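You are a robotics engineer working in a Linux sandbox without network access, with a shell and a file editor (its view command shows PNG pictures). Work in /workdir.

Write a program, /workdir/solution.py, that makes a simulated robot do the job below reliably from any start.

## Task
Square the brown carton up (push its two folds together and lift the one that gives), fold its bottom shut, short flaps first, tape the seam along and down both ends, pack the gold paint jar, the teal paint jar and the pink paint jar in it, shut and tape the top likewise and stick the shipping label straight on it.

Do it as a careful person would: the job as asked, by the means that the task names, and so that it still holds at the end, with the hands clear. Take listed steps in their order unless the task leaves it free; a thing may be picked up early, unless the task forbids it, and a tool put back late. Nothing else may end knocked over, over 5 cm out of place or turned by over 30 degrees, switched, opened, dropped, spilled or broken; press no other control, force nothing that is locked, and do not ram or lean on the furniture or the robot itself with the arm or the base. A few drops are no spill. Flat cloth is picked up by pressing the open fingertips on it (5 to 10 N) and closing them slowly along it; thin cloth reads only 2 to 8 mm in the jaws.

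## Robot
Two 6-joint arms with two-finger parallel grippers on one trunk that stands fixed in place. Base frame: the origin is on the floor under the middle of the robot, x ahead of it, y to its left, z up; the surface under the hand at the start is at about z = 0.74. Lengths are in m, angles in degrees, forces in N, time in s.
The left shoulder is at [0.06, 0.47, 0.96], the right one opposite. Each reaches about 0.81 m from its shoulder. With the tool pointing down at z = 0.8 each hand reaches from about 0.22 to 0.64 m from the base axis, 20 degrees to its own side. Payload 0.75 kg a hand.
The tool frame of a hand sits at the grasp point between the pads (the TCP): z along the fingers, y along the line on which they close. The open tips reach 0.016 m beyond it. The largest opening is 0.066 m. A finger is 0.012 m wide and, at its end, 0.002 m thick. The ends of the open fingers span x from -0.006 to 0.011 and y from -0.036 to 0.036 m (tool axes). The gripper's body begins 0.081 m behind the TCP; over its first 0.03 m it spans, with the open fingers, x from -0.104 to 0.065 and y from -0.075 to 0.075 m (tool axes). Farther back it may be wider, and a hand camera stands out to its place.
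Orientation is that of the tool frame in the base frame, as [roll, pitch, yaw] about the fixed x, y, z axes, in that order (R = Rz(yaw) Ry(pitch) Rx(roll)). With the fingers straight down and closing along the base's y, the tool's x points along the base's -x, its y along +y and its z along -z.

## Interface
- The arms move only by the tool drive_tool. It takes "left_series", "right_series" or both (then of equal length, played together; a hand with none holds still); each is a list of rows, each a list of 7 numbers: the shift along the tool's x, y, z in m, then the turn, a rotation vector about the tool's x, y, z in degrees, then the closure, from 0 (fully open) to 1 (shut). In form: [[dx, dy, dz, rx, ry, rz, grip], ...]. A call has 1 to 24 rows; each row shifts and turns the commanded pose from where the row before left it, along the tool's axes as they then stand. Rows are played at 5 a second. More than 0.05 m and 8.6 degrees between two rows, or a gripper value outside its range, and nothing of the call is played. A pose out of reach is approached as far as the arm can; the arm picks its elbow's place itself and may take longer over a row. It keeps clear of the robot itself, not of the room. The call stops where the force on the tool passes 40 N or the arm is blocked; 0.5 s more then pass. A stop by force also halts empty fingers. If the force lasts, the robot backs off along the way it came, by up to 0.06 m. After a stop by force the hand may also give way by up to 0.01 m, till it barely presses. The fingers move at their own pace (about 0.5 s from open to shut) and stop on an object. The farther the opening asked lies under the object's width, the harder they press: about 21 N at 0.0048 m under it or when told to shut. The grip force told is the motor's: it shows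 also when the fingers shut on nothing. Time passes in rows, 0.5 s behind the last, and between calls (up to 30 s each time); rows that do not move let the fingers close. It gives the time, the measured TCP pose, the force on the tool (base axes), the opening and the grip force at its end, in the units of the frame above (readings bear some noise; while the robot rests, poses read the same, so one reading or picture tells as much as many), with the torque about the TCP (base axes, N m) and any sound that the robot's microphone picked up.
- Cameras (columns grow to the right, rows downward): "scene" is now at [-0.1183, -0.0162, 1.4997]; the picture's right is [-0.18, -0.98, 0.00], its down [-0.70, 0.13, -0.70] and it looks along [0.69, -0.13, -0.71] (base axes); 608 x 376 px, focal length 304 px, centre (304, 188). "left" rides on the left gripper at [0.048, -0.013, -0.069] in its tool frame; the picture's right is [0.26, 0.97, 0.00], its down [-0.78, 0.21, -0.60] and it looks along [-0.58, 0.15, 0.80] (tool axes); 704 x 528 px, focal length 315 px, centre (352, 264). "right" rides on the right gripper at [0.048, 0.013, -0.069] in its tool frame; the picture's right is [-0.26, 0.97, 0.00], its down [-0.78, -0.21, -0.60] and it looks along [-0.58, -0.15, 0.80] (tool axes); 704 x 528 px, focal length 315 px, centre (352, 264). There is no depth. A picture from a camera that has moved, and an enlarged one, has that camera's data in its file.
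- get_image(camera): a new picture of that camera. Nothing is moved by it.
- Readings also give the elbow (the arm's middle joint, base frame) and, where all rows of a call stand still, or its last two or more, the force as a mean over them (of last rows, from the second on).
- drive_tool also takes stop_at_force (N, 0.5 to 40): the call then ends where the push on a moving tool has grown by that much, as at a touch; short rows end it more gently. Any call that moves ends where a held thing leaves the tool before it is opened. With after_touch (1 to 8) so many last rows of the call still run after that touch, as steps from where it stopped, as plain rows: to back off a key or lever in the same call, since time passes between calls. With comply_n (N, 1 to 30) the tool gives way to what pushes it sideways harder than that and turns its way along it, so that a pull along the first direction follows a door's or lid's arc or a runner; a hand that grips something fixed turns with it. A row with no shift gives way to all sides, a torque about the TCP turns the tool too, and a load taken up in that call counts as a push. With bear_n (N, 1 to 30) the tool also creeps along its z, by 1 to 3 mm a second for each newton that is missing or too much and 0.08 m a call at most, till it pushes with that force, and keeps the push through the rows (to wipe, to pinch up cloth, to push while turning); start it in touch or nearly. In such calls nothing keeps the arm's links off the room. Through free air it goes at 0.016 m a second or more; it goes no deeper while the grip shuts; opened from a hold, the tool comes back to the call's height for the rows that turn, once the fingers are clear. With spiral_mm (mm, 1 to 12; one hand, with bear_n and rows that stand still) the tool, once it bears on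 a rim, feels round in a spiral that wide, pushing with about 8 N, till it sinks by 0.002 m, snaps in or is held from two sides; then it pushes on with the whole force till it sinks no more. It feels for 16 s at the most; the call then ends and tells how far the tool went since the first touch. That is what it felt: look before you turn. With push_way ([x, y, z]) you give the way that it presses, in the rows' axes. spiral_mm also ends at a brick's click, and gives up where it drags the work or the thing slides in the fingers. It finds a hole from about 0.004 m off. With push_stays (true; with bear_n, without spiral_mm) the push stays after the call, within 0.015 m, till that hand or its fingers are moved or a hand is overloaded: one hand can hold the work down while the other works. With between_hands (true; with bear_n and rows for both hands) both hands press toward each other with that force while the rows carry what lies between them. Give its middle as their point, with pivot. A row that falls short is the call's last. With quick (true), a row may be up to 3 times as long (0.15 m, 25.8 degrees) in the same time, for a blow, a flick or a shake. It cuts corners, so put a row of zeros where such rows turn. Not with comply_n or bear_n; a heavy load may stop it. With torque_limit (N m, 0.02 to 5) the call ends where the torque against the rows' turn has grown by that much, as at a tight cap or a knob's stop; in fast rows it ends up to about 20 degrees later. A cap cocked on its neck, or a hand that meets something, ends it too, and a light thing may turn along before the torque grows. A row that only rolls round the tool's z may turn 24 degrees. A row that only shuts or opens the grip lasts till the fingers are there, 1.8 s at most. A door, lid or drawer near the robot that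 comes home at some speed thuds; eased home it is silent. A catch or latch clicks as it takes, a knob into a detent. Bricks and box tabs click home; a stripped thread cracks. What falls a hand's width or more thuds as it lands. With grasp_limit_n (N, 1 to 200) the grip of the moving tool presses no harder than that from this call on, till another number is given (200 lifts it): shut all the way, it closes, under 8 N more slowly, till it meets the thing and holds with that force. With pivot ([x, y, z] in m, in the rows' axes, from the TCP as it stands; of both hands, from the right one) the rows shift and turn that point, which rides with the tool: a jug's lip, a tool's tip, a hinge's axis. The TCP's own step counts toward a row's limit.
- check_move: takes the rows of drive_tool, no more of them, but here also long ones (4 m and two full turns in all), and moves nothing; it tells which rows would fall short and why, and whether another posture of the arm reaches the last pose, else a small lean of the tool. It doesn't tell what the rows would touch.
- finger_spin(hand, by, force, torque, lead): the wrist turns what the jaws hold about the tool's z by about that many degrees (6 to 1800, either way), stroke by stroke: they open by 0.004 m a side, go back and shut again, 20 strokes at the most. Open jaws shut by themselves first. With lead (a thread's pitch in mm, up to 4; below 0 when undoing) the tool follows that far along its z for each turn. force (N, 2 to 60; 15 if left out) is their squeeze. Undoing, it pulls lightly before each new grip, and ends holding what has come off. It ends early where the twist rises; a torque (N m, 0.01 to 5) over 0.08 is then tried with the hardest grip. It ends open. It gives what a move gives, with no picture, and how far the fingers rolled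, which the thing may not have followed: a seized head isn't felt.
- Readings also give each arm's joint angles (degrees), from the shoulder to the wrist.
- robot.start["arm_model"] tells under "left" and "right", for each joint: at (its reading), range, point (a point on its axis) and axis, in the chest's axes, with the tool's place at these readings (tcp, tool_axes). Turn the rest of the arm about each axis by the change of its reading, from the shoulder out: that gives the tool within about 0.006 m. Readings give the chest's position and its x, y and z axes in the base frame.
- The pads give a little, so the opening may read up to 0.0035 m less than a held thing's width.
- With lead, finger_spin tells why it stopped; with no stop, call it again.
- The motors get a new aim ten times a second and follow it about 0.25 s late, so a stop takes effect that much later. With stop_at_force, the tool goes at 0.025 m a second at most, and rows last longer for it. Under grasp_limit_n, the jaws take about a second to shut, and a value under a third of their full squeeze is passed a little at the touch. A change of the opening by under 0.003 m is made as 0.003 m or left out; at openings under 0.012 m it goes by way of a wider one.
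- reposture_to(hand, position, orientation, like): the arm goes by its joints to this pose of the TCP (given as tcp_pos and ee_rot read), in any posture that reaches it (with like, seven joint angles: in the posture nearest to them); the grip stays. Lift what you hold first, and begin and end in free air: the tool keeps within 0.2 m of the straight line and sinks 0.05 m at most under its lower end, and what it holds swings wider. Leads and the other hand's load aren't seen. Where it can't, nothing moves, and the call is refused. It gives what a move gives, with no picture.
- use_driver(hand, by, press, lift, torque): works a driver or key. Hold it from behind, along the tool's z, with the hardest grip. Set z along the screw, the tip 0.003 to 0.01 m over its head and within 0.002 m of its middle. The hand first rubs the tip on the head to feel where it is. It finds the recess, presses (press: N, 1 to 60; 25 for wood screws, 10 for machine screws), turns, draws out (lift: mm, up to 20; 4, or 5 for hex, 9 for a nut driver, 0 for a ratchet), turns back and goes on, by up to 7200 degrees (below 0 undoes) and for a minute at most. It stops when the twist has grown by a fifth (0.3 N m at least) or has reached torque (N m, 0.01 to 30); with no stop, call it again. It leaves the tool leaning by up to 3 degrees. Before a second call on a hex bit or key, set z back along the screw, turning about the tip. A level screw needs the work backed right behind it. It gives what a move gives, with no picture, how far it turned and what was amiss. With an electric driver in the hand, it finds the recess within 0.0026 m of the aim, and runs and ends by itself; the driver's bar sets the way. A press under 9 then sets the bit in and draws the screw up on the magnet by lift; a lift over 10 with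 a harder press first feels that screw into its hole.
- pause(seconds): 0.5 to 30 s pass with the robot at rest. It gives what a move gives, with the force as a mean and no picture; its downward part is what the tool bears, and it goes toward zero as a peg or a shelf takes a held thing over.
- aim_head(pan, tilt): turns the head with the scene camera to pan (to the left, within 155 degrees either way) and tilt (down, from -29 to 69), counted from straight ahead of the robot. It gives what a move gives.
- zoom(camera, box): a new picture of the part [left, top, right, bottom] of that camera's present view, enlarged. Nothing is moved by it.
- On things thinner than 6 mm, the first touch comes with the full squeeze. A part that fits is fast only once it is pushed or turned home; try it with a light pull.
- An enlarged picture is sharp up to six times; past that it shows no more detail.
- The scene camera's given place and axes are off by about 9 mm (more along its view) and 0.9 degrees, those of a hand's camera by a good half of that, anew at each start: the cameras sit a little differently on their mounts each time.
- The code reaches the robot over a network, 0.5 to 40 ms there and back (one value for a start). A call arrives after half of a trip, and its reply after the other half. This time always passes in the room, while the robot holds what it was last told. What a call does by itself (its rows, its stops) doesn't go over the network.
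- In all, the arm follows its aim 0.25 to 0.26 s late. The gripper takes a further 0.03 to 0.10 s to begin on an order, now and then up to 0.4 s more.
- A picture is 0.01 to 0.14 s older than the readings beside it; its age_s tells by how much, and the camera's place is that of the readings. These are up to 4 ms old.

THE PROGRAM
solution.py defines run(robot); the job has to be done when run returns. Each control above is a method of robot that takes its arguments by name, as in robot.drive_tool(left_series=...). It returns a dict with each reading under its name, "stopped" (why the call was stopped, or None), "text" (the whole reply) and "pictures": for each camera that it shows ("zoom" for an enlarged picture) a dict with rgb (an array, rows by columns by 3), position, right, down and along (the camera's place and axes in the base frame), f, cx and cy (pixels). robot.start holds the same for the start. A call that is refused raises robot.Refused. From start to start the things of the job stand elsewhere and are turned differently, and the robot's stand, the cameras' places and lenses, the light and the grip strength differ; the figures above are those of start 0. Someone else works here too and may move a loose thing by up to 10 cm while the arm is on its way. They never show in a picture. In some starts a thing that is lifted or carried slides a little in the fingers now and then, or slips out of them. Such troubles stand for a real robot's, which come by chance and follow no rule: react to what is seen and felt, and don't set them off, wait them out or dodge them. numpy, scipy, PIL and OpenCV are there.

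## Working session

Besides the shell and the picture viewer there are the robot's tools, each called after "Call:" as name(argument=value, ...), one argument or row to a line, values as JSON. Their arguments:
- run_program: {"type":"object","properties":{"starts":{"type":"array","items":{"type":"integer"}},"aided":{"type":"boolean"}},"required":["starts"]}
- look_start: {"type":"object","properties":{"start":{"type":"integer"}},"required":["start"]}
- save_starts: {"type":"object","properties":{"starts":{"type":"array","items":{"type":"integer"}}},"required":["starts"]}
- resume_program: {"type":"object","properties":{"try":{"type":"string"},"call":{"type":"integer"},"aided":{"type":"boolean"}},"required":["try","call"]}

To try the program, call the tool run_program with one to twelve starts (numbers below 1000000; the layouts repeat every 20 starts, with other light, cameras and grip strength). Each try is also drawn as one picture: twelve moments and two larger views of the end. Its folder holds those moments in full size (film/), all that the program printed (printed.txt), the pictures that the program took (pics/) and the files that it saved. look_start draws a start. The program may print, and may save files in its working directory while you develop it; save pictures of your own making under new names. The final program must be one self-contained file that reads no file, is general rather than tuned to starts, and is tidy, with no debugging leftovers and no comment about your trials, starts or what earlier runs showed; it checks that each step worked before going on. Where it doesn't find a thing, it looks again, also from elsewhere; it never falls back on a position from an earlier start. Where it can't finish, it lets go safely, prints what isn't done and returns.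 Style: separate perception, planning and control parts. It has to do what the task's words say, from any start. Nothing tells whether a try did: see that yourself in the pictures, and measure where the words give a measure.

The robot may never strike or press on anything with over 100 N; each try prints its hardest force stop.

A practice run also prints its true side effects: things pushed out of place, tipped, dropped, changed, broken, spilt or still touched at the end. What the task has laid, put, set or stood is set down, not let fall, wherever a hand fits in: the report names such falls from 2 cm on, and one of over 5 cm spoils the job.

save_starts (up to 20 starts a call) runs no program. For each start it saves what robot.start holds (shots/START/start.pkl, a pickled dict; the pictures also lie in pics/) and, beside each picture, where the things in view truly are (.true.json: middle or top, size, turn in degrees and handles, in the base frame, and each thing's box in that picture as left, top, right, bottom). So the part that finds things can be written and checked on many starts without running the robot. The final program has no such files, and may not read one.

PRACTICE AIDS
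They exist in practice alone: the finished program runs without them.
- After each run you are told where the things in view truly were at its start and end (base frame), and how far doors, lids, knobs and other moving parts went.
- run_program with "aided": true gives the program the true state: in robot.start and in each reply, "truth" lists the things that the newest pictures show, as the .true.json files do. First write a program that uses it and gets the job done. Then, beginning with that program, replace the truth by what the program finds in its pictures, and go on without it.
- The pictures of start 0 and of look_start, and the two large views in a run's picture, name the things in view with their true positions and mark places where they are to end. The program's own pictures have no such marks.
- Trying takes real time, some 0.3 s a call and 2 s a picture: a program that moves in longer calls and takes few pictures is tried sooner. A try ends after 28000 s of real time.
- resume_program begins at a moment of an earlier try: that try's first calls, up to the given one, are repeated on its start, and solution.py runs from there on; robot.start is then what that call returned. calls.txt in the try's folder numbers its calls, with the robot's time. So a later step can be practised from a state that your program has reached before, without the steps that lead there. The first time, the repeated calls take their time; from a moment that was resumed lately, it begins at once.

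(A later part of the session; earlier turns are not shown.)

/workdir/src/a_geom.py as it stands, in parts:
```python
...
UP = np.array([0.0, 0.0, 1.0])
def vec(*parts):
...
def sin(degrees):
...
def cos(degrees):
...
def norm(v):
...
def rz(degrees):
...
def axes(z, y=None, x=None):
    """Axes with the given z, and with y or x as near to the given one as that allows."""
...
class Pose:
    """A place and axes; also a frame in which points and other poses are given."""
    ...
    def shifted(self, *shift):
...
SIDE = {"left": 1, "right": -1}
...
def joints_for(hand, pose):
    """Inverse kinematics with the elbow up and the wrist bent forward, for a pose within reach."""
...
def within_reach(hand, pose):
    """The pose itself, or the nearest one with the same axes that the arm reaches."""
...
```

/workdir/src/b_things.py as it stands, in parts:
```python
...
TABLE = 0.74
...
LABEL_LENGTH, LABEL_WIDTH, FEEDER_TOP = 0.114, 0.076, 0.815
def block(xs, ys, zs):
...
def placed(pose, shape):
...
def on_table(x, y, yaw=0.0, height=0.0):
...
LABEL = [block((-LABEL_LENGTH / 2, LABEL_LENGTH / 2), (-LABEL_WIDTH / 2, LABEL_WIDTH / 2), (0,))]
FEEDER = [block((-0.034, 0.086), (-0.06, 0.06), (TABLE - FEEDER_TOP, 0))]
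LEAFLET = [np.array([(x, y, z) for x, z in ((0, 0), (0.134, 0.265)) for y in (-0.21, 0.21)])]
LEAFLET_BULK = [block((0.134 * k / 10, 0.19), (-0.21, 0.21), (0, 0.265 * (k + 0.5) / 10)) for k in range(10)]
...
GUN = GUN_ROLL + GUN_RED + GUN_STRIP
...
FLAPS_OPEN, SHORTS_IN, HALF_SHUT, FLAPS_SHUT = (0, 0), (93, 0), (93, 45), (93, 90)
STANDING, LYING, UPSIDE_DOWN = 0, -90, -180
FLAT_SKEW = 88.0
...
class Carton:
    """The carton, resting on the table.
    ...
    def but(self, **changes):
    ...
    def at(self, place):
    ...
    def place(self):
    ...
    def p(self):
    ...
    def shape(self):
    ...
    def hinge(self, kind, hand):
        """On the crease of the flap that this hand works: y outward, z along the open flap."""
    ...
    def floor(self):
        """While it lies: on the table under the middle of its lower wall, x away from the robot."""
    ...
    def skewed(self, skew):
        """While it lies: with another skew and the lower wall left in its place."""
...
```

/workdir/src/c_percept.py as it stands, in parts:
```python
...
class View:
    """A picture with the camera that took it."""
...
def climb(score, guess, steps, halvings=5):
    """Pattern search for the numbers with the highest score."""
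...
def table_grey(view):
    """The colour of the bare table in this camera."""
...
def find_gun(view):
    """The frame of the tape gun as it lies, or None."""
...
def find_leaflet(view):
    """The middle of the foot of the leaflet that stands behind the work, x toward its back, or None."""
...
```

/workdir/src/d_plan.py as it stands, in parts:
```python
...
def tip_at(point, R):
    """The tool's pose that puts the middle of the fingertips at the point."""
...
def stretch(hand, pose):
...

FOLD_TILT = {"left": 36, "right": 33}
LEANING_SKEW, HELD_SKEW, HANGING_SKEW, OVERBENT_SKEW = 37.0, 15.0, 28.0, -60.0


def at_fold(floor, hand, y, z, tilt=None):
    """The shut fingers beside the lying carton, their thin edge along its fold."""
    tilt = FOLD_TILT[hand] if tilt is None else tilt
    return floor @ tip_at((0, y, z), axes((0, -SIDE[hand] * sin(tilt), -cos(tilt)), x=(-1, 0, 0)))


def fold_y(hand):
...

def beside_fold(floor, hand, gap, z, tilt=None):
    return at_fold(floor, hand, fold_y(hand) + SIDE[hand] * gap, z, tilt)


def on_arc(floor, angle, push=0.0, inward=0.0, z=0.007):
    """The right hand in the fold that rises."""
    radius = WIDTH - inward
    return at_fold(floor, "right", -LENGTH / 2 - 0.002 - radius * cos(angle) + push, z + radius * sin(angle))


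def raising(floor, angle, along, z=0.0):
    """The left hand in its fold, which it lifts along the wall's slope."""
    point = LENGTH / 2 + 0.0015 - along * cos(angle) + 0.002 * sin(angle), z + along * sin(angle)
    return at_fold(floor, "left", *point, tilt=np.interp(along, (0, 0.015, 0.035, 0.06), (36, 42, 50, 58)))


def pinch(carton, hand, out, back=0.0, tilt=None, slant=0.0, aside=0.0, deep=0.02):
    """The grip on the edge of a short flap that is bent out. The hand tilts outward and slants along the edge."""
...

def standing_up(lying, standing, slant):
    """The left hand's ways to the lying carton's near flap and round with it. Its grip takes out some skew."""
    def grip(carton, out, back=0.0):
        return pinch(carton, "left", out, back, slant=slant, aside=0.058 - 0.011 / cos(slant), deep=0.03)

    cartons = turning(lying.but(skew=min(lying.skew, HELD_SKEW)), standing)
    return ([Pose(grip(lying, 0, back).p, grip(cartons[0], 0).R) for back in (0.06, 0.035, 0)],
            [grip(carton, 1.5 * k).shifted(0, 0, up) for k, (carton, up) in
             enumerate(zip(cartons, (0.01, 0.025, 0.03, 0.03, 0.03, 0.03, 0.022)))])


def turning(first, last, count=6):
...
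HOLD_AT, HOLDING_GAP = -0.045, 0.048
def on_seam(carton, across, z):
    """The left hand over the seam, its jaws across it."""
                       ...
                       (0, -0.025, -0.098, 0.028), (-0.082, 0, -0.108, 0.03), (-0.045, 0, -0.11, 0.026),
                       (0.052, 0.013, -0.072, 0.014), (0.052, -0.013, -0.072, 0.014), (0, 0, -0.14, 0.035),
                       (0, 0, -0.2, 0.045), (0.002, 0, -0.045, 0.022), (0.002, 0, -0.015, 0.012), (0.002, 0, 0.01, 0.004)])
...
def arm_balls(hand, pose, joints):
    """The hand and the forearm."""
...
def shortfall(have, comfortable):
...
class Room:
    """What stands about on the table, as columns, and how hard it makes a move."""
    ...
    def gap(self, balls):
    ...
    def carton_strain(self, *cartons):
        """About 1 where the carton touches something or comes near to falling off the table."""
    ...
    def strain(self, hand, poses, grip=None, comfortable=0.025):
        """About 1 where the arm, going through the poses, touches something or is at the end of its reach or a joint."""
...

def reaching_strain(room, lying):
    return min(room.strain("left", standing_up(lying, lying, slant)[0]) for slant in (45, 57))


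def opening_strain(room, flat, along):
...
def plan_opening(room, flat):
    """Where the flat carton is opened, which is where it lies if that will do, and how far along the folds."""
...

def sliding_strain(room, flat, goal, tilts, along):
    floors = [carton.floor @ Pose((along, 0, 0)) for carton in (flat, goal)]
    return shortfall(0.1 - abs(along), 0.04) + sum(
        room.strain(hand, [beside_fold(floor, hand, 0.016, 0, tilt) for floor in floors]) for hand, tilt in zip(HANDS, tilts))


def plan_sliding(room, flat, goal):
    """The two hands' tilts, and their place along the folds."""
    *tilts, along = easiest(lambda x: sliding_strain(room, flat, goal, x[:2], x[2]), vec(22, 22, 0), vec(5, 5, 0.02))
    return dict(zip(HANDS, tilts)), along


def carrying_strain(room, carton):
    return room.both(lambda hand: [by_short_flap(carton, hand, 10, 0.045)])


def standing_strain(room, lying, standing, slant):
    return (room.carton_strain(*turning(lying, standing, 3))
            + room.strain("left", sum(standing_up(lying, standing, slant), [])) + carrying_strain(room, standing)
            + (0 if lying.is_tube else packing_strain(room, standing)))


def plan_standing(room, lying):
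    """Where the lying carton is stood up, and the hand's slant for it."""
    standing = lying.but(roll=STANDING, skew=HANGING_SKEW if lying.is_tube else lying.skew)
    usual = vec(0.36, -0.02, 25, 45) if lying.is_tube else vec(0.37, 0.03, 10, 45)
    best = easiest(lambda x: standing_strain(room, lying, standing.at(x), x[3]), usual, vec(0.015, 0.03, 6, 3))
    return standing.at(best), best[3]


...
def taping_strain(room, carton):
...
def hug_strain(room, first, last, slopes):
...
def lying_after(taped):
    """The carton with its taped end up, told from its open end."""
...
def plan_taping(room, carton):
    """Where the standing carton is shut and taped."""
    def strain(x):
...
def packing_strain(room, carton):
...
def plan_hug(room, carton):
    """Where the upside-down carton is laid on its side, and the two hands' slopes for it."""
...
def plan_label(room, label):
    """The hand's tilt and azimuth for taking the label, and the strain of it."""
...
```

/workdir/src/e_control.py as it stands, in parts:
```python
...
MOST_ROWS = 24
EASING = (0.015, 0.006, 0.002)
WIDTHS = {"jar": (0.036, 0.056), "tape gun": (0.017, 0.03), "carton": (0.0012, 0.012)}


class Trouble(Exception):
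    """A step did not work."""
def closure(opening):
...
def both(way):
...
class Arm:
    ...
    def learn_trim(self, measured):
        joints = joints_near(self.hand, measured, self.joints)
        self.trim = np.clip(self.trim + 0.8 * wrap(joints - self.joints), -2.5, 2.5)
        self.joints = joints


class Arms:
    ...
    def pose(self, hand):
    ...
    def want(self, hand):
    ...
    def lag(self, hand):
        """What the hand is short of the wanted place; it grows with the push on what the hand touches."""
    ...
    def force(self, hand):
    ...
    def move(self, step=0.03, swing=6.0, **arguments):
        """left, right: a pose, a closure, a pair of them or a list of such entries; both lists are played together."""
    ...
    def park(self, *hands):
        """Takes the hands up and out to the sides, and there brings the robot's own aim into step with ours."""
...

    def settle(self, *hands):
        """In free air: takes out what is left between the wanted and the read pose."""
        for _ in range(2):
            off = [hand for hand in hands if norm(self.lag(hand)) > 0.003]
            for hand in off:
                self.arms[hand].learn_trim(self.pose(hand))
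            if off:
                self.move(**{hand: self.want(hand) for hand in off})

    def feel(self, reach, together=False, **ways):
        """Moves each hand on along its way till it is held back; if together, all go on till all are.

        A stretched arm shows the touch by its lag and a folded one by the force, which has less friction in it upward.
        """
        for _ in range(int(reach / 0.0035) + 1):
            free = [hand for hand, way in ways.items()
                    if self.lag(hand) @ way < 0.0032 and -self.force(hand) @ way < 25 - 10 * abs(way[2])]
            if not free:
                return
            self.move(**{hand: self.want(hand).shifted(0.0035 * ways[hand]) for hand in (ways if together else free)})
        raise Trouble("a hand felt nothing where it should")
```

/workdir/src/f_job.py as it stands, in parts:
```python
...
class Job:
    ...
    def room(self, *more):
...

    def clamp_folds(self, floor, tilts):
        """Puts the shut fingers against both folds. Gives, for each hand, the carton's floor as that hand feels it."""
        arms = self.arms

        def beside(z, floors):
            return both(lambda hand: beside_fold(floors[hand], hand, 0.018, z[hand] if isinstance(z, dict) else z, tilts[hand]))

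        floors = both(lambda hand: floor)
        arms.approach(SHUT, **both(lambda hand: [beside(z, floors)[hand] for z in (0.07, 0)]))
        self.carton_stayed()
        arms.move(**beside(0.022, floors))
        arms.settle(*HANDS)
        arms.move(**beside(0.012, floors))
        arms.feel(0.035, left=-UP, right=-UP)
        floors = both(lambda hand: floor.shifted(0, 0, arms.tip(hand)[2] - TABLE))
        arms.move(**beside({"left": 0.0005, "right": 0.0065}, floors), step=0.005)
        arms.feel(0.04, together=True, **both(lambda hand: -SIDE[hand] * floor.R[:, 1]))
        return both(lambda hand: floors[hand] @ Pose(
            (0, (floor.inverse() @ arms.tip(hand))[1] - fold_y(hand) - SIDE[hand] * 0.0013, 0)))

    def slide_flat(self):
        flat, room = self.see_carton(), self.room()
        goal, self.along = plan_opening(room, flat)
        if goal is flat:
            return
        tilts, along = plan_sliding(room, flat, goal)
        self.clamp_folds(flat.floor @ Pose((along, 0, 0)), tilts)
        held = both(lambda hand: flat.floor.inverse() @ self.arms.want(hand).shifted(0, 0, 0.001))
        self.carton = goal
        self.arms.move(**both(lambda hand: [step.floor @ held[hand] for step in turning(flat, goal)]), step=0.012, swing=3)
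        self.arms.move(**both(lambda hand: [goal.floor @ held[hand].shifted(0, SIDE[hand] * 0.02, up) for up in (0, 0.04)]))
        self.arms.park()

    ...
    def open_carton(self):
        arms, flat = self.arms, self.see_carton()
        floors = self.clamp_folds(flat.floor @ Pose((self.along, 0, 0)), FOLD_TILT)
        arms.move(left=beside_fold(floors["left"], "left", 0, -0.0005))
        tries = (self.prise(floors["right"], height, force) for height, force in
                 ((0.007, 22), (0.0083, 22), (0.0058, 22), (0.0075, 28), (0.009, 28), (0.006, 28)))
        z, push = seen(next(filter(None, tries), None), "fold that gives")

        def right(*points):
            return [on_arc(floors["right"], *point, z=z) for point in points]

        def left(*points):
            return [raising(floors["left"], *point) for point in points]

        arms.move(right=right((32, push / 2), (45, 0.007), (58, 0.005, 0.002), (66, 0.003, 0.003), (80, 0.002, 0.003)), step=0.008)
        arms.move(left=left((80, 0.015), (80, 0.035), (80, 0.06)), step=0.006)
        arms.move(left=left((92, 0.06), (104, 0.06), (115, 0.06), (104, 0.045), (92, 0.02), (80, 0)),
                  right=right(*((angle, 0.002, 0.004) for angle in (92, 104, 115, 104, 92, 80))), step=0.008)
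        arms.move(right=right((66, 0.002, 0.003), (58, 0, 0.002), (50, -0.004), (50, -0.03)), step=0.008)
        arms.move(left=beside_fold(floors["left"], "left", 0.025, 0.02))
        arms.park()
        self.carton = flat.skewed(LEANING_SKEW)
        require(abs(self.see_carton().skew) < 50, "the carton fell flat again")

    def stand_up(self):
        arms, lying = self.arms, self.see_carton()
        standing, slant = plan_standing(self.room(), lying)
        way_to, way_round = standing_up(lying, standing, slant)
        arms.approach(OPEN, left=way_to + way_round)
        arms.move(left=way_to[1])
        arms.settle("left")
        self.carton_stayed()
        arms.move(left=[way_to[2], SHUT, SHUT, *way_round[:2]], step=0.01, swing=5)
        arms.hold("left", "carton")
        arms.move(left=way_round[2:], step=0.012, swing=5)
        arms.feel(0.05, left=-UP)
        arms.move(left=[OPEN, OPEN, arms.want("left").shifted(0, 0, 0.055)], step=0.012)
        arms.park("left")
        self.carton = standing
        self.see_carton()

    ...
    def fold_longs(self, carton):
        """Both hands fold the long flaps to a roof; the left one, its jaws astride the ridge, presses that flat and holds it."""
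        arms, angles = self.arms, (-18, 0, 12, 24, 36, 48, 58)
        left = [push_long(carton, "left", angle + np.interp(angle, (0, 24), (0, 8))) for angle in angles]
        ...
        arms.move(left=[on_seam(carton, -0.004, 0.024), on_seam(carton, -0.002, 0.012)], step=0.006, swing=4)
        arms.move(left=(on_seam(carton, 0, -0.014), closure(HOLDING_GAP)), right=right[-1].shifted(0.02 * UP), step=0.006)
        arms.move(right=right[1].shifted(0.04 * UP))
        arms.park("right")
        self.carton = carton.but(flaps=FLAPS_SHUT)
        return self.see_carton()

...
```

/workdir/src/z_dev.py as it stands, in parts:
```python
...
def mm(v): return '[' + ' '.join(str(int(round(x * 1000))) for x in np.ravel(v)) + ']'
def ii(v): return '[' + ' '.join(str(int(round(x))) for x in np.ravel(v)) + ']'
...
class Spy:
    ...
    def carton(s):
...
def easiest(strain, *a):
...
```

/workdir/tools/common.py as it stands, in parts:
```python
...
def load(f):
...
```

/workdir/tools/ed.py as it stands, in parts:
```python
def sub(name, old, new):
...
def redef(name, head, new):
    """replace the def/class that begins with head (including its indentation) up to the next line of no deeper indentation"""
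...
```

View /tmp/m.png

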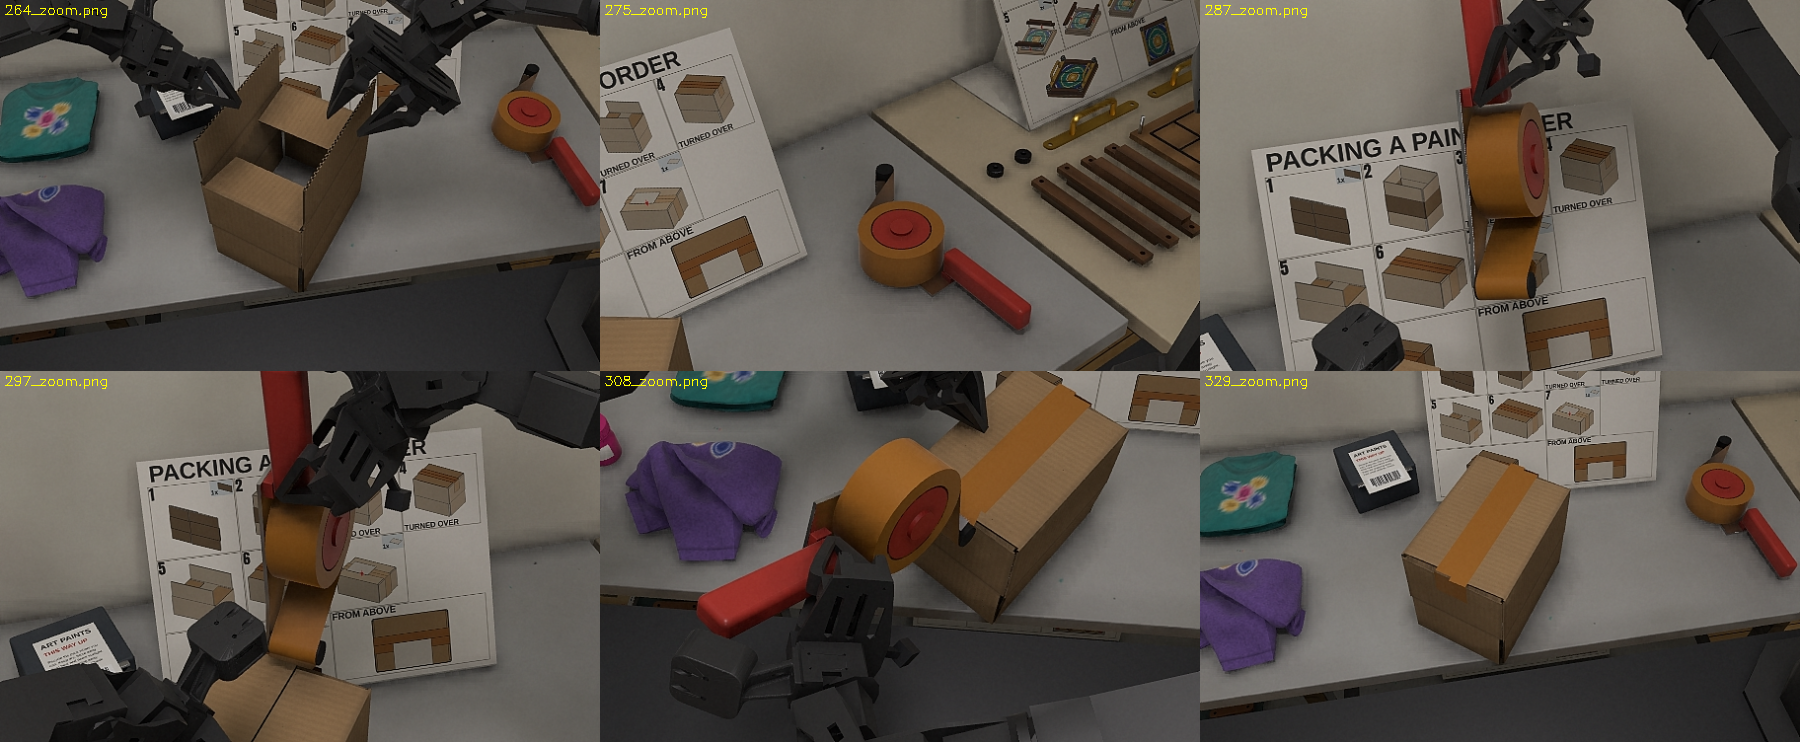

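```bash
cd /workdir && python3 - <<'EOF'
exec(open('tools/ed.py').read())
sub('f_','''        arms.move(left=(on_seam(carton, 0, -0.014), closure(HOLDING_GAP)), right=right[-1].shifted(0.02 * UP), step=0.006)
        arms.move(right=right[1].shifted(0.04 * UP))
        arms.park("right")
''','''        arms.move(right=right[-1] @ Pose((0, 0, -0.07)), step=0.012)
        arms.move(left=(on_seam(carton, 0, -0.014), closure(HOLDING_GAP)), step=0.006)
        arms.park("right")
''')
redef('e_','    def settle','''
    def settle(self, *hands):
        """In free air: takes out most of what is left between the wanted and the read pose."""
        off = [hand for hand in hands if norm(self.lag(hand)) > 0.004]
        for hand in off:
            self.arms[hand].learn_trim(self.pose(hand))
        if off:
            self.move(**{hand: self.want(hand) for hand in off})
''')
sub('e_','self.trim + 0.8 * wrap','self.trim + 0.55 * wrap')
redef('e_','    def feel','''
    def feel(self, reach, together=False, **ways):
        """Moves each hand on along its way till it is held back; if together, all go on till all are.

        A stretched arm shows the touch by its lag and a folded one by the force, which has less friction in it upward.
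        """
        least = dict.fromkeys(ways, np.inf)
        for _ in range(int(reach / FEELING_STEP) + 1):
            least = {hand: min(least[hand], self.lag(hand) @ way) for hand, way in ways.items()}
            free = [hand for hand, way in ways.items()
                    if self.lag(hand) @ way < max(least[hand], -0.001) + 0.0038 and -self.force(hand) @ way < 25 - 10 * abs(way[2])]
            if not free:
                return
            self.move(**{hand: self.want(hand).shifted(FEELING_STEP * ways[hand]) for hand in (ways if together else free)})
        raise Trouble("a hand felt nothing where it should")
''')
sub('e_','EASING = (0.015, 0.006, 0.002)\n','EASING = (0.015, 0.006, 0.002)\nFEELING_STEP = 0.0022\n')
EOF
cat tools/study.py; cat tools/terms.py | head -30
```

```text
from pt import *
exec(open('/workdir/src/d_plan.py').read())
import json
np.set_printoptions(precision=3,suppress=True,linewidth=220)
def layout(s):
    st=pickle.load(open(f'/workdir/shots/{s}/start.pkl','rb')); p=st['pictures']['scene']; V=View(p); V=View(p,grey=table_grey(V)); T={}
    for f in glob.glob(f'/workdir/shots/{s}/pics/*.true.json'):
        for t in json.load(open(f))['things']: T[t['name']]=t
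    dx,dy=np.round(np.array(T['purple t-shirt']['centre'][:2])-(.349,.253),2) if 'purple t-shirt' in T else (0,0)
    t=T['shipping label']; label=Pose(t['centre'],rz(t['yaw']+90))
    if 'carton leaflet' in T: t=T['carton leaflet']; leaf=on_table(*t['centre'][:2],t['yaw']+91.5)@Pose((-.079,0,0))
    else: leaf=find_leaflet(V) or on_table(.556+dx,-.28+dy)
    t=T['brown carton inside']; f=on_table(*t['top'][:2],t['yaw']+90)@(.042,-.075,0); flat=Carton(f[0],f[1],t['yaw']+90,LYING,FLAT_SKEW)
    gun=find_gun(V); 
    if gun is None: print('no gun',s); gun=on_table(.53+dx,-.63+dy,10,.029)
    shirts=[np.array([(.276,.334,0),(.246,.199,0),(.409,.165,0),(.397,.361,0)])+(dx,dy,.79),block((.52+dx,.68+dx),(.19+dy,.35+dy),(.795,))]
    return dict(V=V,T=T,dx=dx,dy=dy,label=label,leaf=leaf,flat=flat,gun=gun,fixed=shirts+placed(label,FEEDER)+placed(leaf,LEAFLET_BULK),edge=.19+dx)
if __name__=='__main__':
  for s in (map(int,sys.argv[1:]) if sys.argv[1:] else range(20)):
    t0=time.time(); L=layout(s); room=Room(L['fixed']+placed(L['gun'],GUN),L['edge']); free=Room(L['fixed'],L['edge']); f=lambda c:np.round(c.place,3).tolist(); r=lambda x:round(float(x),2)
    goal=plan_opening(room,L['flat']); grip=plan_slide(room,L['flat'],goal); lying=goal.skewed(33.); st,slant=plan_standing(room,lying)
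    t1=plan_taping(room,st.but(skew=0.)); u=lying_after(t1); h1=plan_hug(room,u); h2=plan_hug(room,h1); t2=plan_taping(room,h2)
    shut=t2.but(flaps=FLAPS_SHUT); lg,ls=plan_label(Room(L['fixed'][:2]+L['fixed'][3:]+[shut.shape.reshape(-1,3)],L['edge']),L['label'])
    print(s,(L['dx'].item(),L['dy'].item()),'edge',r(find_table_edge(L['V'])),'flat',f(L['flat']),'gun',L['gun'].p[:2],r(L['gun'].yaw),'\n   slide',grip,r(slide_strain(room,L['flat'],goal,grip)),'open',f(goal),r(opening_strain(room,goal,slant)),'stand',f(st),slant,r(standing_strain(room,lying,st,slant)),
      '\n   tape',f(t1),r(taping_strain(room,t1)),'h1',f(h1),r(hug_strain(room,u,h1)),'h2',f(h2),r(hug_strain(room,h1,h2)),r(packing_strain(room,h2)),'tape',f(t2),r(taping_strain(room,t2)),'label',lg,r(ls),round(time.time()-t0))
from study import *
def terms(room,hand,poses,grip=None):
    out=[]
    for P in poses:
        j=joints_for(hand,within_reach(hand,P)); B=arm_balls(hand,P,j); g=[room.gap(b[None]) for b in B]; k=int(np.argmin(g))
        out.append(f"gap {g[k]*1000:.0f}@ball{k}{np.round(B[k,:3],2)} str {stretch(hand,P):.3f} j{np.round(j).astype(int)}")
    J=np.array([joints_for(hand,within_reach(hand,P)) for P in poses])
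    print(' ',hand,'spare',[round(joint_spare(wrist_kept(J,f))) for f in (0,1)]); print('\n'.join('      '+o for o in out))
if __name__=='__main__':
  for s in map(int,sys.argv[1:]):
    L=layout(s); room=Room(L['fixed']+placed(L['gun'],GUN),L['edge']); flat=L['flat']; print(s,L['dx'],L['dy'],'flat',flat.place,'leaf',L['leaf'].p,'label',L['label'].p,'gun',L['gun'].p)
    goal=plan_opening(room,flat); print('goal',goal.place); floor=goal.floor; lying=goal.skewed(33.)
    print('open'); terms(room,'left',[beside_fold(goal, "left", 0.018, 0, None, -0.005), raising(floor, 80, 0.035), raising(floor, 115, 0.06)])
    terms(room,'right',[beside_fold(goal, "right", 0.018, 0, None, -0.005), on_arc(floor, 60), on_arc(floor, 115)])
    st=lying.but(roll=STANDING).at((.38,-.02+(lying.y+.17)*.5,0)); way=turning(lying,st,3); slant=42
    print('carton gaps',[round(room.gap(carton_balls(c)),3) for c in way])
    for h in HANDS: terms(room,h,[lying_pinch(lying, h, slant, 8, 0.035)]+[lying_pinch(each, h, slant, 25, lift=0.024 * (each is not way[0])) for each in way]+[lying_pinch(st, h, slant, 10, 0.045)])
```

```bash
cd /workdir && cat > tools/lay.py <<'EOF'
exec(open('/workdir/tools/st.py').read())
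import json
def layout(s):
    st=pickle.load(open(f'/workdir/shots/{s}/start.pkl','rb')); p=st['pictures']['scene']; V=View(p); V=View(p,grey=table_grey(V)); T={}
    for f in glob.glob(f'/workdir/shots/{s}/pics/*.true.json'):
        for t in json.load(open(f))['things']: T[t['name']]=t
    dx,dy=np.round(np.array(T['purple t-shirt']['centre'][:2])-(.349,.253),2) if 'purple t-shirt' in T else (0,0)
    t=T['shipping label']; label=Pose(t['centre'],rz(t['yaw']+90))
    if 'carton leaflet' in T: t=T['carton leaflet']; leaf=on_table(*t['centre'][:2],t['yaw']+91.5)@Pose((-.079,0,0))
    else: leaf=find_leaflet(V) or on_table(.556+dx,-.28+dy)
    t=T['brown carton inside']; f=on_table(*t['top'][:2],t['yaw']+90)@(.042,-.075,0); flat=Carton(f[0],f[1],t['yaw']+90,LYING,FLAT_SKEW)
    gun=find_gun(V)
    if gun is None: gun=on_table(.55+dx,-.66+dy,5,.029)
    shirts=[np.array([(.276,.334,0),(.246,.199,0),(.409,.165,0),(.397,.361,0)])+(dx,dy,.79),block((.52+dx,.68+dx),(.19+dy,.35+dy),(.795,))]
    return dict(V=V,T=T,dx=float(dx),dy=float(dy),label=label,leaf=leaf,flat=flat,gun=gun,fixed=shirts+placed(label,FEEDER)+placed(leaf,LEAFLET_BULK),edge=.19+dx)
def terms(room,hand,poses):
    for P in poses:
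        j=joints_for(hand,within_reach(hand,P)); B=arm_balls(hand,P,j); g=[room.gap(b[None]) for b in B]; k=int(np.argmin(g))
        print(f"      {hand[0]} gap {g[k]*1000:.0f}@ball{k}{mm(B[k,:3])} str {stretch(hand,P):.3f} j{ii(j)}")
f3=lambda c:mm(c.place[:2])+f'{c.heading:.0f}'
EOF
python3 - <<'EOF'
exec(open('/workdir/tools/lay.py').read())
for s in range(20):
    L=layout(s); print(s,L['dx'],L['dy'],'flat',f3(L['flat']),'label',mm(L['label'].p[:2]),round(L['label'].yaw),'leaf',mm(L['leaf'].p[:2]),round(L['leaf'].yaw),'gun',mm(L['gun'].p[:2]),round(L['gun'].yaw))
print(L['T']['label feeder'],L['T']['shipping label'])
EOF
```

```text
0 0.0 0.0 flat [306 -272]3 label [536 32] 2 leaf [558 -273] -2 gun [537 -640] 15
1 0.05 0.05 flat [398 -297]-9 label [622 57] -9 leaf [618 -252] 2 gun [574 -598] 6
2 0.0 0.05 flat [378 -250]0 label [520 80] 0 leaf [696 -216] 64 gun [561 -576] 10
3 0.0 0.2 flat [353 -103]-24 label [557 248] -14 leaf [556 -80] 0 gun [557 -451] 0
4 0.0 0.1 flat [345 -214]13 label [473 154] 6 leaf [553 -166] -2 gun [590 -541] -1
5 0.05 0.05 flat [429 -238]-4 label [618 73] 18 leaf [594 -231] 0 gun [576 -561] 3
6 0.05 0.05 flat [391 -262]18 label [548 93] -2 leaf [718 -163] 84 gun [614 -596] 2
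7 0.0 0.0 flat [369 -238]-10 label [567 8] -8 leaf [554 -297] 2 gun [619 -683] -4
8 0.05 0.2 flat [413 -134]-9 label [590 205] 36 leaf [790 123] -84 gun [601 -443] 10
9 0.0 0.1 flat [381 -182]-13 label [550 98] 27 leaf [556 -180] 0 gun [595 -557] 7
10 0.1 0.2 flat [405 -53]2 label [601 278] 3 leaf [656 -80] 0 gun [649 -432] 4
11 0.1 0.15 flat [478 -150]0 label [620 180] 0 leaf [759 -96] 84 gun [645 -492] 9
12 0.0 0.15 flat [331 -91]21 label [577 158] 18 leaf [568 -152] 2 gun [552 -471] 4
13 0.1 0.1 flat [478 -200]0 label [620 130] 0 leaf [656 -180] 0 gun [671 -538] 10
14 0.0 0.1 flat [378 -200]0 label [520 130] 0 leaf [675 -129] 82 gun [555 -516] 10
15 0.05 0.0 flat [371 -333]-4 label [587 64] 7 leaf [599 -281] 2 gun [629 -639] 12
16 0.05 0.05 flat [428 -229]4 label [628 66] -20 leaf [669 -177] 86 gun [591 -588] -3
17 0.0 0.0 flat [409 -198]-11 label [600 162] -11 leaf [595 -147] 2 gun [591 -499] 12
18 0.1 0.15 flat [422 -185]-10 label [659 201] 13 leaf [656 -150] 2 gun [670 -501] 10
19 0.0 0.0 flat [408 -330]-2 label [612 53] -13 leaf [589 -265] 2 gun [571 -619] 4Traceback (most recent call last):
  File "<stdin>", line 4, in <module>
KeyError: 'label feeder'
```

```bash
cd /workdir && python3 - <<'EOF'
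exec(open('tools/ed.py').read())
sub('b_','FEEDER = [block((-0.034, 0.086), (-0.06, 0.06), (TABLE - FEEDER_TOP, 0))]',
 'FEEDER = [block((-0.034, 0.086), (-0.06, 0.06), (TABLE - FEEDER_TOP, 0)), *LABEL]')
sub('d_','FOLD_TILT = {"left": 36, "right": 33}\n','''# A hand's tilt at a fold, and whether its long camera stalk points away from the robot (1) or toward it (-1).
OPENING_STANCES = {"left": (36, -1), "right": (33, 1)}
''')
redef('d_','def at_fold','''
def at_fold(floor, hand, y, z, stance):
    """The shut fingers beside the lying carton, their thin edge along its fold."""
    tilt, facing = stance
    return floor @ tip_at((0, y, z), axes((0, -SIDE[hand] * sin(tilt), -cos(tilt)), x=(-facing, 0, 0)))
''')
redef('d_','def beside_fold','''
def beside_fold(floor, hand, gap, z, stances=OPENING_STANCES):
    return at_fold(floor, hand, fold_y(hand) + SIDE[hand] * gap, z, stances[hand])
''')
sub('d_','z + radius * sin(angle))','z + radius * sin(angle),\n                   OPENING_STANCES["right"])')
sub('d_','*point, tilt=np.interp(along, (0, 0.015, 0.035, 0.06), (36, 42, 50, 58)))','*point, (np.interp(along, (0, 0.015, 0.035, 0.06), (36, 42, 50, 58)), -1))')
sub('d_','''(0.052, 0.013, -0.072, 0.014), (0.052''','''(-0.03, 0.04, -0.1, 0.022), (-0.03, -0.04, -0.1, 0.022),
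                       (0.052, 0.013, -0.072, 0.014), (0.052''')
redef('d_','def sliding_strain','''
def sliding_strain(room, flat, goal, stances, along):
    floors = [carton.floor @ Pose((along, 0, 0)) for carton in (flat, goal)]
    return shortfall(0.1 - abs(along), 0.04) + room.both(
        lambda hand: [beside_fold(floor, hand, 0.016, 0, stances) for floor in floors])
''')
redef('d_','def plan_sliding','''
def plan_sliding(room, flat, goal):
    """The two hands' stances, and their place along the folds."""
    def plan(x, facing):
        return {"left": (x[0], facing), "right": (x[1], 1)}, x[2]

    plans = [plan(easiest(lambda x: sliding_strain(room, flat, goal, *plan(x, facing)), vec(22, 22, 0), vec(5, 5, 0.02)), facing)
             for facing in (1, -1)]
    return min(plans, key=lambda each: round(sliding_strain(room, flat, goal, *each), 1))
''')
redef('d_','def reaching_strain','''
def reaching_strain(room, lying):
    return room.strain("left", standing_up(lying, lying)[0])
''')
sub('d_','def standing_up(lying, standing, slant):','def standing_up(lying, standing):')
sub('d_','slant=slant, aside=0.058 - 0.011 / cos(slant), deep=0.03)','slant=45, aside=0.04, deep=0.03)')
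redef('d_','def standing_strain','''
def standing_strain(room, lying, standing):
    return (room.carton_strain(*turning(lying, standing, 3)) + room.strain("left", standing_up(lying, standing)[1])
            + carrying_strain(room, standing) + (0 if lying.is_tube else packing_strain(room, standing)))
''')
redef('d_','def plan_standing','''
def plan_standing(room, lying):
    """Where the lying carton is stood up."""
    standing = lying.but(roll=STANDING, skew=HANGING_SKEW if lying.is_tube else lying.skew)
    usual = vec(0.36, -0.02, 25) if lying.is_tube else vec(0.37, 0.03, 10)
    return standing.at(easiest(lambda x: standing_strain(room, lying, standing.at(x)), usual, vec(0.015, 0.03, 6)))
''')
s=open('src/f_job.py').read()
s=s.replace('def clamp_folds(self, floor, tilts)','def clamp_folds(self, floor, stances)').replace('else z, tilts[hand]))','else z, stances))').replace('tilts, along = plan_sliding','stances, along = plan_sliding').replace('Pose((along, 0, 0)), tilts)','Pose((along, 0, 0)), stances)').replace('FOLD_TILT','OPENING_STANCES')
s=s.replace('standing, slant = plan_standing','standing = plan_standing').replace('standing_up(lying, standing, slant)','standing_up(lying, standing)')
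open('src/f_job.py','w').write(s)
s=open('tools/lay.py').read()
s=s.replace("    t=T['shipping label']","    dx,dy={17:(.05,.15),19:(.05,0)}.get(s,(dx,dy))\n    t=T['shipping label']").replace("find_leaflet(V) or on_table","on_table")
open('tools/lay.py','w').write(s)
EOF
cat > tools/study.py <<'EOF'
exec(open('/workdir/tools/lay.py').read())
what=sys.argv[1]
for s in (map(int,sys.argv[2:]) if sys.argv[2:] else range(20)):
    t0=time.time(); L=layout(s); room=Room(L['fixed']+placed(L['gun'],GUN),L['edge']); flat=L['flat']; out=f"{s} {L['dx']},{L['dy']} flat {f3(flat)}"
    if 'o' in what:
        goal,along=plan_opening(room,flat); sl=plan_sliding(room,flat,goal); lying=goal.skewed(LEANING_SKEW); st=plan_standing(room,lying)
        out+=f" slide {[ (int(a),b) for a,b in sl[0].values()]} {mm(sl[1])} {r2(sliding_strain(room,flat,goal,*sl))} | open {f3(goal)} {mm(along)} {r2(opening_strain(room,goal,along))} (reach {r2(reaching_strain(room,lying))}) | stand {f3(st)} {r2(standing_strain(room,lying,st))}"
    if 't' in what:
        t1=plan_taping(room,Carton(.37,-.05,25)); u=lying_after(t1); h1,slopes=plan_hug(room,u); h2=plan_standing(room,h1); t2=plan_taping(room,h2)
        shut=t2.but(flaps=FLAPS_SHUT); lg,ls=plan_label(Room(L['fixed'][:2]+L['fixed'][4:]+[shut.shape.reshape(-1,3)],L['edge']),L['label'])
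        out+=f" | tape {f3(t1)} {r2(taping_strain(room,t1))} | hug {f3(h1)} {ii(list(slopes.values()))} {r2(hug_strain(room,u,h1,list(slopes.values())))}+{r2(reaching_strain(room,h1))} | stand {f3(h2)} {r2(standing_strain(room,h1,h2))} | tape {f3(t2)} {r2(taping_strain(room,t2))} | label {ii(lg)} {r2(ls)}"
    print(out,f'{time.time()-t0:.0f}s',flush=True)
EOF
python3 tools/study.py o $(seq 0 9) > /tmp/s0.txt & python3 tools/study.py o $(seq 10 19) > /tmp/s1.txt; wait; cat /tmp/s0.txt /tmp/s1.txt
```

```text
0 0.0,0.0 flat [306 -272]3 slide [(13, 1), (22, 1)] [-20] 0.02 | open [361 -232]-13 [-22] 0.83 (reach 0.49) | stand [326 55]24 0.03 4s
1 0.05,0.05 flat [398 -297]-9 slide [(33, 1), (18, 1)] [-60] 0.01 | open [403 -217]-13 [-8] 0.0 (reach 0.0) | stand [345 70]24 0.0 4s
2 0.0,0.05 flat [378 -250]0 slide [(15, 1), (20, 1)] [-30] 0.0 | open [373 -210]-8 [-25] 0.82 (reach 0.49) | stand [322 40]22 0.03 3s
3 0.0,0.2 flat [353 -103]-24 slide [(14, 1), (9, 1)] [10] 0.0 | open [390 -53]-8 [-15] 0.37 (reach 0.32) | stand [352 -5]28 0.01 4s
4 0.0,0.1 flat [345 -214]13 slide [(17, 1), (18, 1)] [-20] 0.0 | open [330 -144]-1 [-8] 3.08 (reach 3.03) | stand [356 -5]28 0.25 3s
5 0.05,0.05 flat [429 -238]-4 slide [(22, 1), (18, 1)] [-35] 0.0 | open [405 -190]-12 [-5] 0.0 (reach 0.0) | stand [337 40]24 0.0 3s
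6 0.05,0.05 flat [391 -262]18 slide [(18, 1), (13, 1)] [-35] 0.0 | open [400 -200]-6 [-22] 0.39 (reach 0.2) | stand [345 55]24 0.0 4s
7 0.0,0.0 flat [369 -238]-10 slide [(20, 1), (20, 1)] [-30] 0.0 | open [359 -238]-14 [-5] 0.86 (reach 0.49) | stand [326 55]19 0.04 4s
8 0.05,0.2 flat [413 -134]-9 slide [(20, 1), (20, 1)] [-5] 0.0 | open [410 -94]-8 [-12] 0.01 (reach 0.0) | stand [356 2]30 0.0 4s
9 0.0,0.1 flat [381 -182]-13 slide [(14, 1), (22, 1)] [-25] 0.0 | open [376 -202]-7 [-12] 0.49 (reach 0.49) | stand [341 40]24 0.02 3s
10 0.1,0.2 flat [405 -53]2 slide [(22, 1), (22, 1)] [0] 0.0 | open [420 -53]-4 [0] 0.0 (reach 0.0) | stand [379 2]32 0.0 3s
11 0.1,0.15 flat [478 -150]0 slide [(19, 1), (14, 1)] [-15] 0.0 | open [450 -120]-6 [-8] 0.0 (reach 0.0) | stand [379 40]32 0.0 3s
12 0.0,0.15 flat [331 -91]21 slide [(12, 1), (15, 1)] [25] 0.0 | open [371 -111]-15 [-15] 0.43 (reach 0.37) | stand [352 2]30 0.01 4s
13 0.1,0.1 flat [478 -200]0 slide [(22, 1), (22, 1)] [-20] 0.0 | open [458 -180]-4 [-5] 0.0 (reach 0.0) | stand [379 92]26 0.0 3s
14 0.0,0.1 flat [378 -200]0 slide [(18, 1), (19, 1)] [-30] 0.0 | open [378 -170]-6 [-25] 0.78 (reach 0.49) | stand [352 25]26 0.03 4s
15 0.05,0.0 flat [371 -333]-4 slide [(34, 1), (22, 1)] [-60] 0.01 | open [400 -220]-12 [-15] 0.03 (reach 0.0) | stand [334 62]20 0.0 3s
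16 0.05,0.05 flat [428 -229]4 slide [(22, 1), (13, 1)] [-20] 0.0 | open [405 -190]-12 [-5] 0.0 (reach 0.0) | stand [337 40]24 0.0 4s
17 0.05,0.15 flat [409 -198]-11 slide [(23, 1), (20, 1)] [-5] 0.0 | open [404 -158]-11 [-8] 0.0 (reach 0.0) | stand [349 25]28 0.0 3s
18 0.1,0.15 flat [422 -185]-10 slide [(22, 1), (22, 1)] [-5] 0.0 | open [422 -185]-10 [-20] 0.15 (reach 0.0) | stand [379 70]28 0.01 1s
19 0.05,0.0 flat [408 -330]-2 slide [(40, 1), (18, 1)] [-60] 0.03 | open [400 -220]-12 [-5] 0.0 (reach 0.0) | stand [334 62]20 0.0 4s
```

```bash
cd /workdir && python3 - <<'EOF'
exec(open('tools/ed.py').read())
redef('d_','def standing_up','''
def standing_up(lying, standing):
    """The left hand's ways to the lying carton's near flap and round with it. Its grip takes out some skew."""
    def grip(carton, out, back=0.0):
        return pinch(carton, "left", out, back, slant=45, aside=0.041, deep=0.028)

    cartons = turning(lying.but(skew=min(lying.skew, HELD_SKEW)), standing)
    outward = 0.012 * lying.hinge("short", "left").R[:, 1] * lying.is_tube
    return ([Pose(grip(lying, 0, back).p + outward, grip(cartons[0], 0).R) for back in (0.06, 0.035, 0)],
            [grip(carton, 1.5 * k).shifted(0, 0, up) for k, (carton, up) in
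             enumerate(zip(cartons, (0.01, 0.025, 0.03, 0.03, 0.03, 0.03, 0.022)))])
''')
EOF
python3 - <<'EOF'
exec(open('/workdir/tools/lay.py').read())
L=layout(4); room=Room(L['fixed']+placed(L['gun'],GUN),L['edge'])
for pl,al in (((.385,-.22,-5),-.02),((.37,-.21,-12),-.02)):
    flat=L['flat'].at(pl); floor=flat.floor@Pose((al,0,0)); print(pl, r2(opening_strain(room,flat,al)), 'carton',r2(room.carton_strain(flat, flat.skewed(-26.0))))
    terms(room,'left',[beside_fold(floor, "left", 0.018, 0), raising(floor, 80, 0.035), raising(floor, 115, 0.06)])
    terms(room,'right',[beside_fold(floor, "right", 0.018, 0), on_arc(floor, 60), on_arc(floor, 115)])
    ly=flat.skewed(LEANING_SKEW); terms(room,'left',standing_up(ly,ly)[0])
EOF
```

```text
(0.385, -0.22, -5) 2.55 carton 0.14
      l gap 14@ball1[390 93 794] str 0.491 j[47 49 83 52 34 -178]
      l gap 23@ball1[389 82 800] str 0.480 j[46 47 87 78 36 158]
      l gap 4@ball1[392 116 803] str 0.450 j[41 44 95 92 43 140]
      r gap 3@ball1[340 -527 800] str 0.290 j[-14 26 134 56 40 -59]
      r gap 146@ball1[348 -436 936] str 0.304 j[5 1 131 44 51 -20]
      r gap 163@ball9[312 -246 950] str 0.355 j[28 8 120 44 41 2]
      l gap 31@ball9[165 -104 873] str 0.593 j[85 63 35 -47 88 78]
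      l gap 17@ball9[183 -95 859] str 0.585 j[83 61 41 -47 83 80]
      l gap 14@ball9[209 -82 839] str 0.576 j[81 60 48 -48 78 83]
(0.37, -0.21, -12) 6.1 carton 0.16
      l gap -7@ball1[413 100 794] str 0.504 j[45 51 79 49 41 177]
      l gap 3@ball1[411 90 800] str 0.495 j[43 49 82 71 44 159]
      l gap -30@ball1[418 123 803] str 0.472 j[38 47 89 82 50 145]
      r gap 1@ball1[288 -509 800] str 0.234 j[-12 22 146 72 35 -69]
      r gap 128@ball9[266 -363 944] str 0.266 j[9 -6 139 47 44 -13]
      r gap 151@ball9[295 -227 950] str 0.341 j[33 6 123 43 35 12]
      l gap 31@ball9[166 -68 873] str 0.550 j[85 50 61 -49 74 83]
      l gap 17@ball9[185 -61 859] str 0.545 j[83 50 63 -50 71 84]
      l gap 17@ball9[213 -52 839] str 0.539 j[80 51 66 -52 67 85]
```

```bash
cd /workdir && python3 - <<'EOF'
exec(open('tools/ed.py').read())
redef('d_','def easiest','''
def easiest(strain, usual, steps):
    """The numbers near the usual ones with the least strain."""
    def score(x):
        return -strain(x) - 0.004 * np.sum(((x - usual) / steps) ** 2)

    best, top = climb(score, usual, steps, 2)
    if top > -0.15:
        return best
    scattered = usual + steps * np.random.default_rng(0).uniform(-3.5, 3.5, (60 * len(usual), len(usual)))
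    fits = [(best, top)] + [climb(score, start, steps, 2) for start in sorted(scattered, key=score)[-2:]]
    return max(fits, key=lambda result: result[1])[0]
''')
redef('d_','def plan_opening','''
def plan_opening(room, flat):
    """Where the flat carton is opened, which is where it lies if that will do, and how far along the folds."""
    along = easiest(lambda x: opening_strain(room, flat, x[0]), vec(0), vec(0.01))[0]
    if opening_strain(room, flat, along) < 0.15:
        return flat, along
    usual = vec(np.clip(flat.x, 0.38, 0.43), max(flat.y, -0.19), -5, 0)
    best = easiest(lambda x: opening_strain(room, flat.at(x), x[3]), usual, vec(0.02, 0.04, 8, 0.015))
    return flat.at(best), best[3]
''')
EOF
python3 tools/study.py o $(seq 0 9) > /tmp/s0.txt & python3 tools/study.py o $(seq 10 19) > /tmp/s1.txt; wait; cat /tmp/s0.txt /tmp/s1.txt
```

```text
0 0.0,0.0 flat [306 -272]3 slide [(14, 1), (22, 1)] [-25] 0.03 | open [369 -235]-11 [-22] 0.52 (reach 0.18) | stand [315 55]19 0.03 7s
1 0.05,0.05 flat [398 -297]-9 slide [(33, 1), (18, 1)] [-60] 0.01 | open [423 -150]3 [-11] 0.01 (reach 0.0) | stand [345 25]25 0.0 3s
2 0.0,0.05 flat [378 -250]0 slide [(14, 1), (20, 1)] [-30] 0.0 | open [385 -207]-6 [-28] 0.58 (reach 0.1) | stand [319 47]20 0.03 7s
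3 0.0,0.2 flat [353 -103]-24 slide [(13, 1), (23, 1)] [20] 0.0 | open [380 -53]-9 [-11] 0.11 (reach 0.1) | stand [356 -5]30 0.0 3s
4 0.0,0.1 flat [345 -214]13 slide [(17, 1), (18, 1)] [-20] 0.0 | open [339 -148]0 [-9] 1.33 (reach 1.26) | stand [357 3]28 0.15 8s
5 0.05,0.05 flat [429 -238]-4 slide [(22, 1), (18, 1)] [-35] 0.0 | open [404 -190]-13 [-4] 0.0 (reach 0.0) | stand [352 55]26 0.0 3s
6 0.05,0.05 flat [391 -262]18 slide [(20, 1), (13, 1)] [-35] 0.0 | open [391 -200]-5 [-15] 0.11 (reach 0.09) | stand [349 55]24 0.0 3s
7 0.0,0.0 flat [369 -238]-10 slide [(18, 1), (22, 1)] [-20] 0.0 | open [345 -207]-4 [-2] 1.29 (reach 1.29) | stand [354 46]25 0.15 8s
8 0.05,0.2 flat [413 -134]-9 slide [(22, 1), (20, 1)] [0] 0.0 | open [398 -104]-11 [-11] 0.0 (reach 0.0) | stand [349 2]30 0.0 3s
9 0.0,0.1 flat [381 -182]-13 slide [(14, 1), (22, 1)] [-25] 0.0 | open [384 -202]-7 [-18] 0.16 (reach 0.1) | stand [349 55]25 0.0 6s
10 0.1,0.2 flat [405 -53]2 slide [(22, 1), (22, 1)] [0] 0.0 | open [405 -53]2 [0] 0.09 (reach 0.09) | stand [379 10]31 0.0 1s
11 0.1,0.15 flat [478 -150]0 slide [(22, 1), (14, 1)] [-15] 0.0 | open [430 -130]-5 [0] 0.0 (reach 0.0) | stand [379 40]32 0.0 3s
12 0.0,0.15 flat [331 -91]21 slide [(9, 1), (15, 1)] [25] 0.0 | open [370 -101]-13 [-8] 0.1 (reach 0.1) | stand [352 2]30 0.0 3s
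13 0.1,0.1 flat [478 -200]0 slide [(22, 1), (22, 1)] [-20] 0.0 | open [430 -190]-5 [0] 0.0 (reach 0.0) | stand [379 85]28 0.01 2s
14 0.0,0.1 flat [378 -200]0 slide [(17, 1), (19, 1)] [-30] 0.0 | open [380 -170]-7 [-26] 0.61 (reach 0.2) | stand [349 25]28 0.0 7s
15 0.05,0.0 flat [371 -333]-4 slide [(34, 1), (22, 1)] [-60] 0.01 | open [395 -220]-11 [-8] 0.0 (reach 0.0) | stand [330 62]20 0.0 3s
16 0.05,0.05 flat [428 -229]4 slide [(22, 1), (13, 1)] [-20] 0.0 | open [408 -190]-13 [-4] 0.0 (reach 0.0) | stand [349 55]26 0.0 3s
17 0.05,0.15 flat [409 -198]-11 slide [(23, 1), (20, 1)] [-5] 0.0 | open [404 -160]-11 [-8] 0.0 (reach 0.0) | stand [349 32]28 0.0 3s
18 0.1,0.15 flat [422 -185]-10 slide [(22, 1), (22, 1)] [-5] 0.0 | open [422 -155]-7 [-4] 0.0 (reach 0.0) | stand [379 55]31 0.0 3s
19 0.05,0.0 flat [408 -330]-2 slide [(40, 1), (18, 1)] [-60] 0.03 | open [398 -210]-11 [0] 0.0 (reach 0.0) | stand [330 55]22 0.0 3s
```

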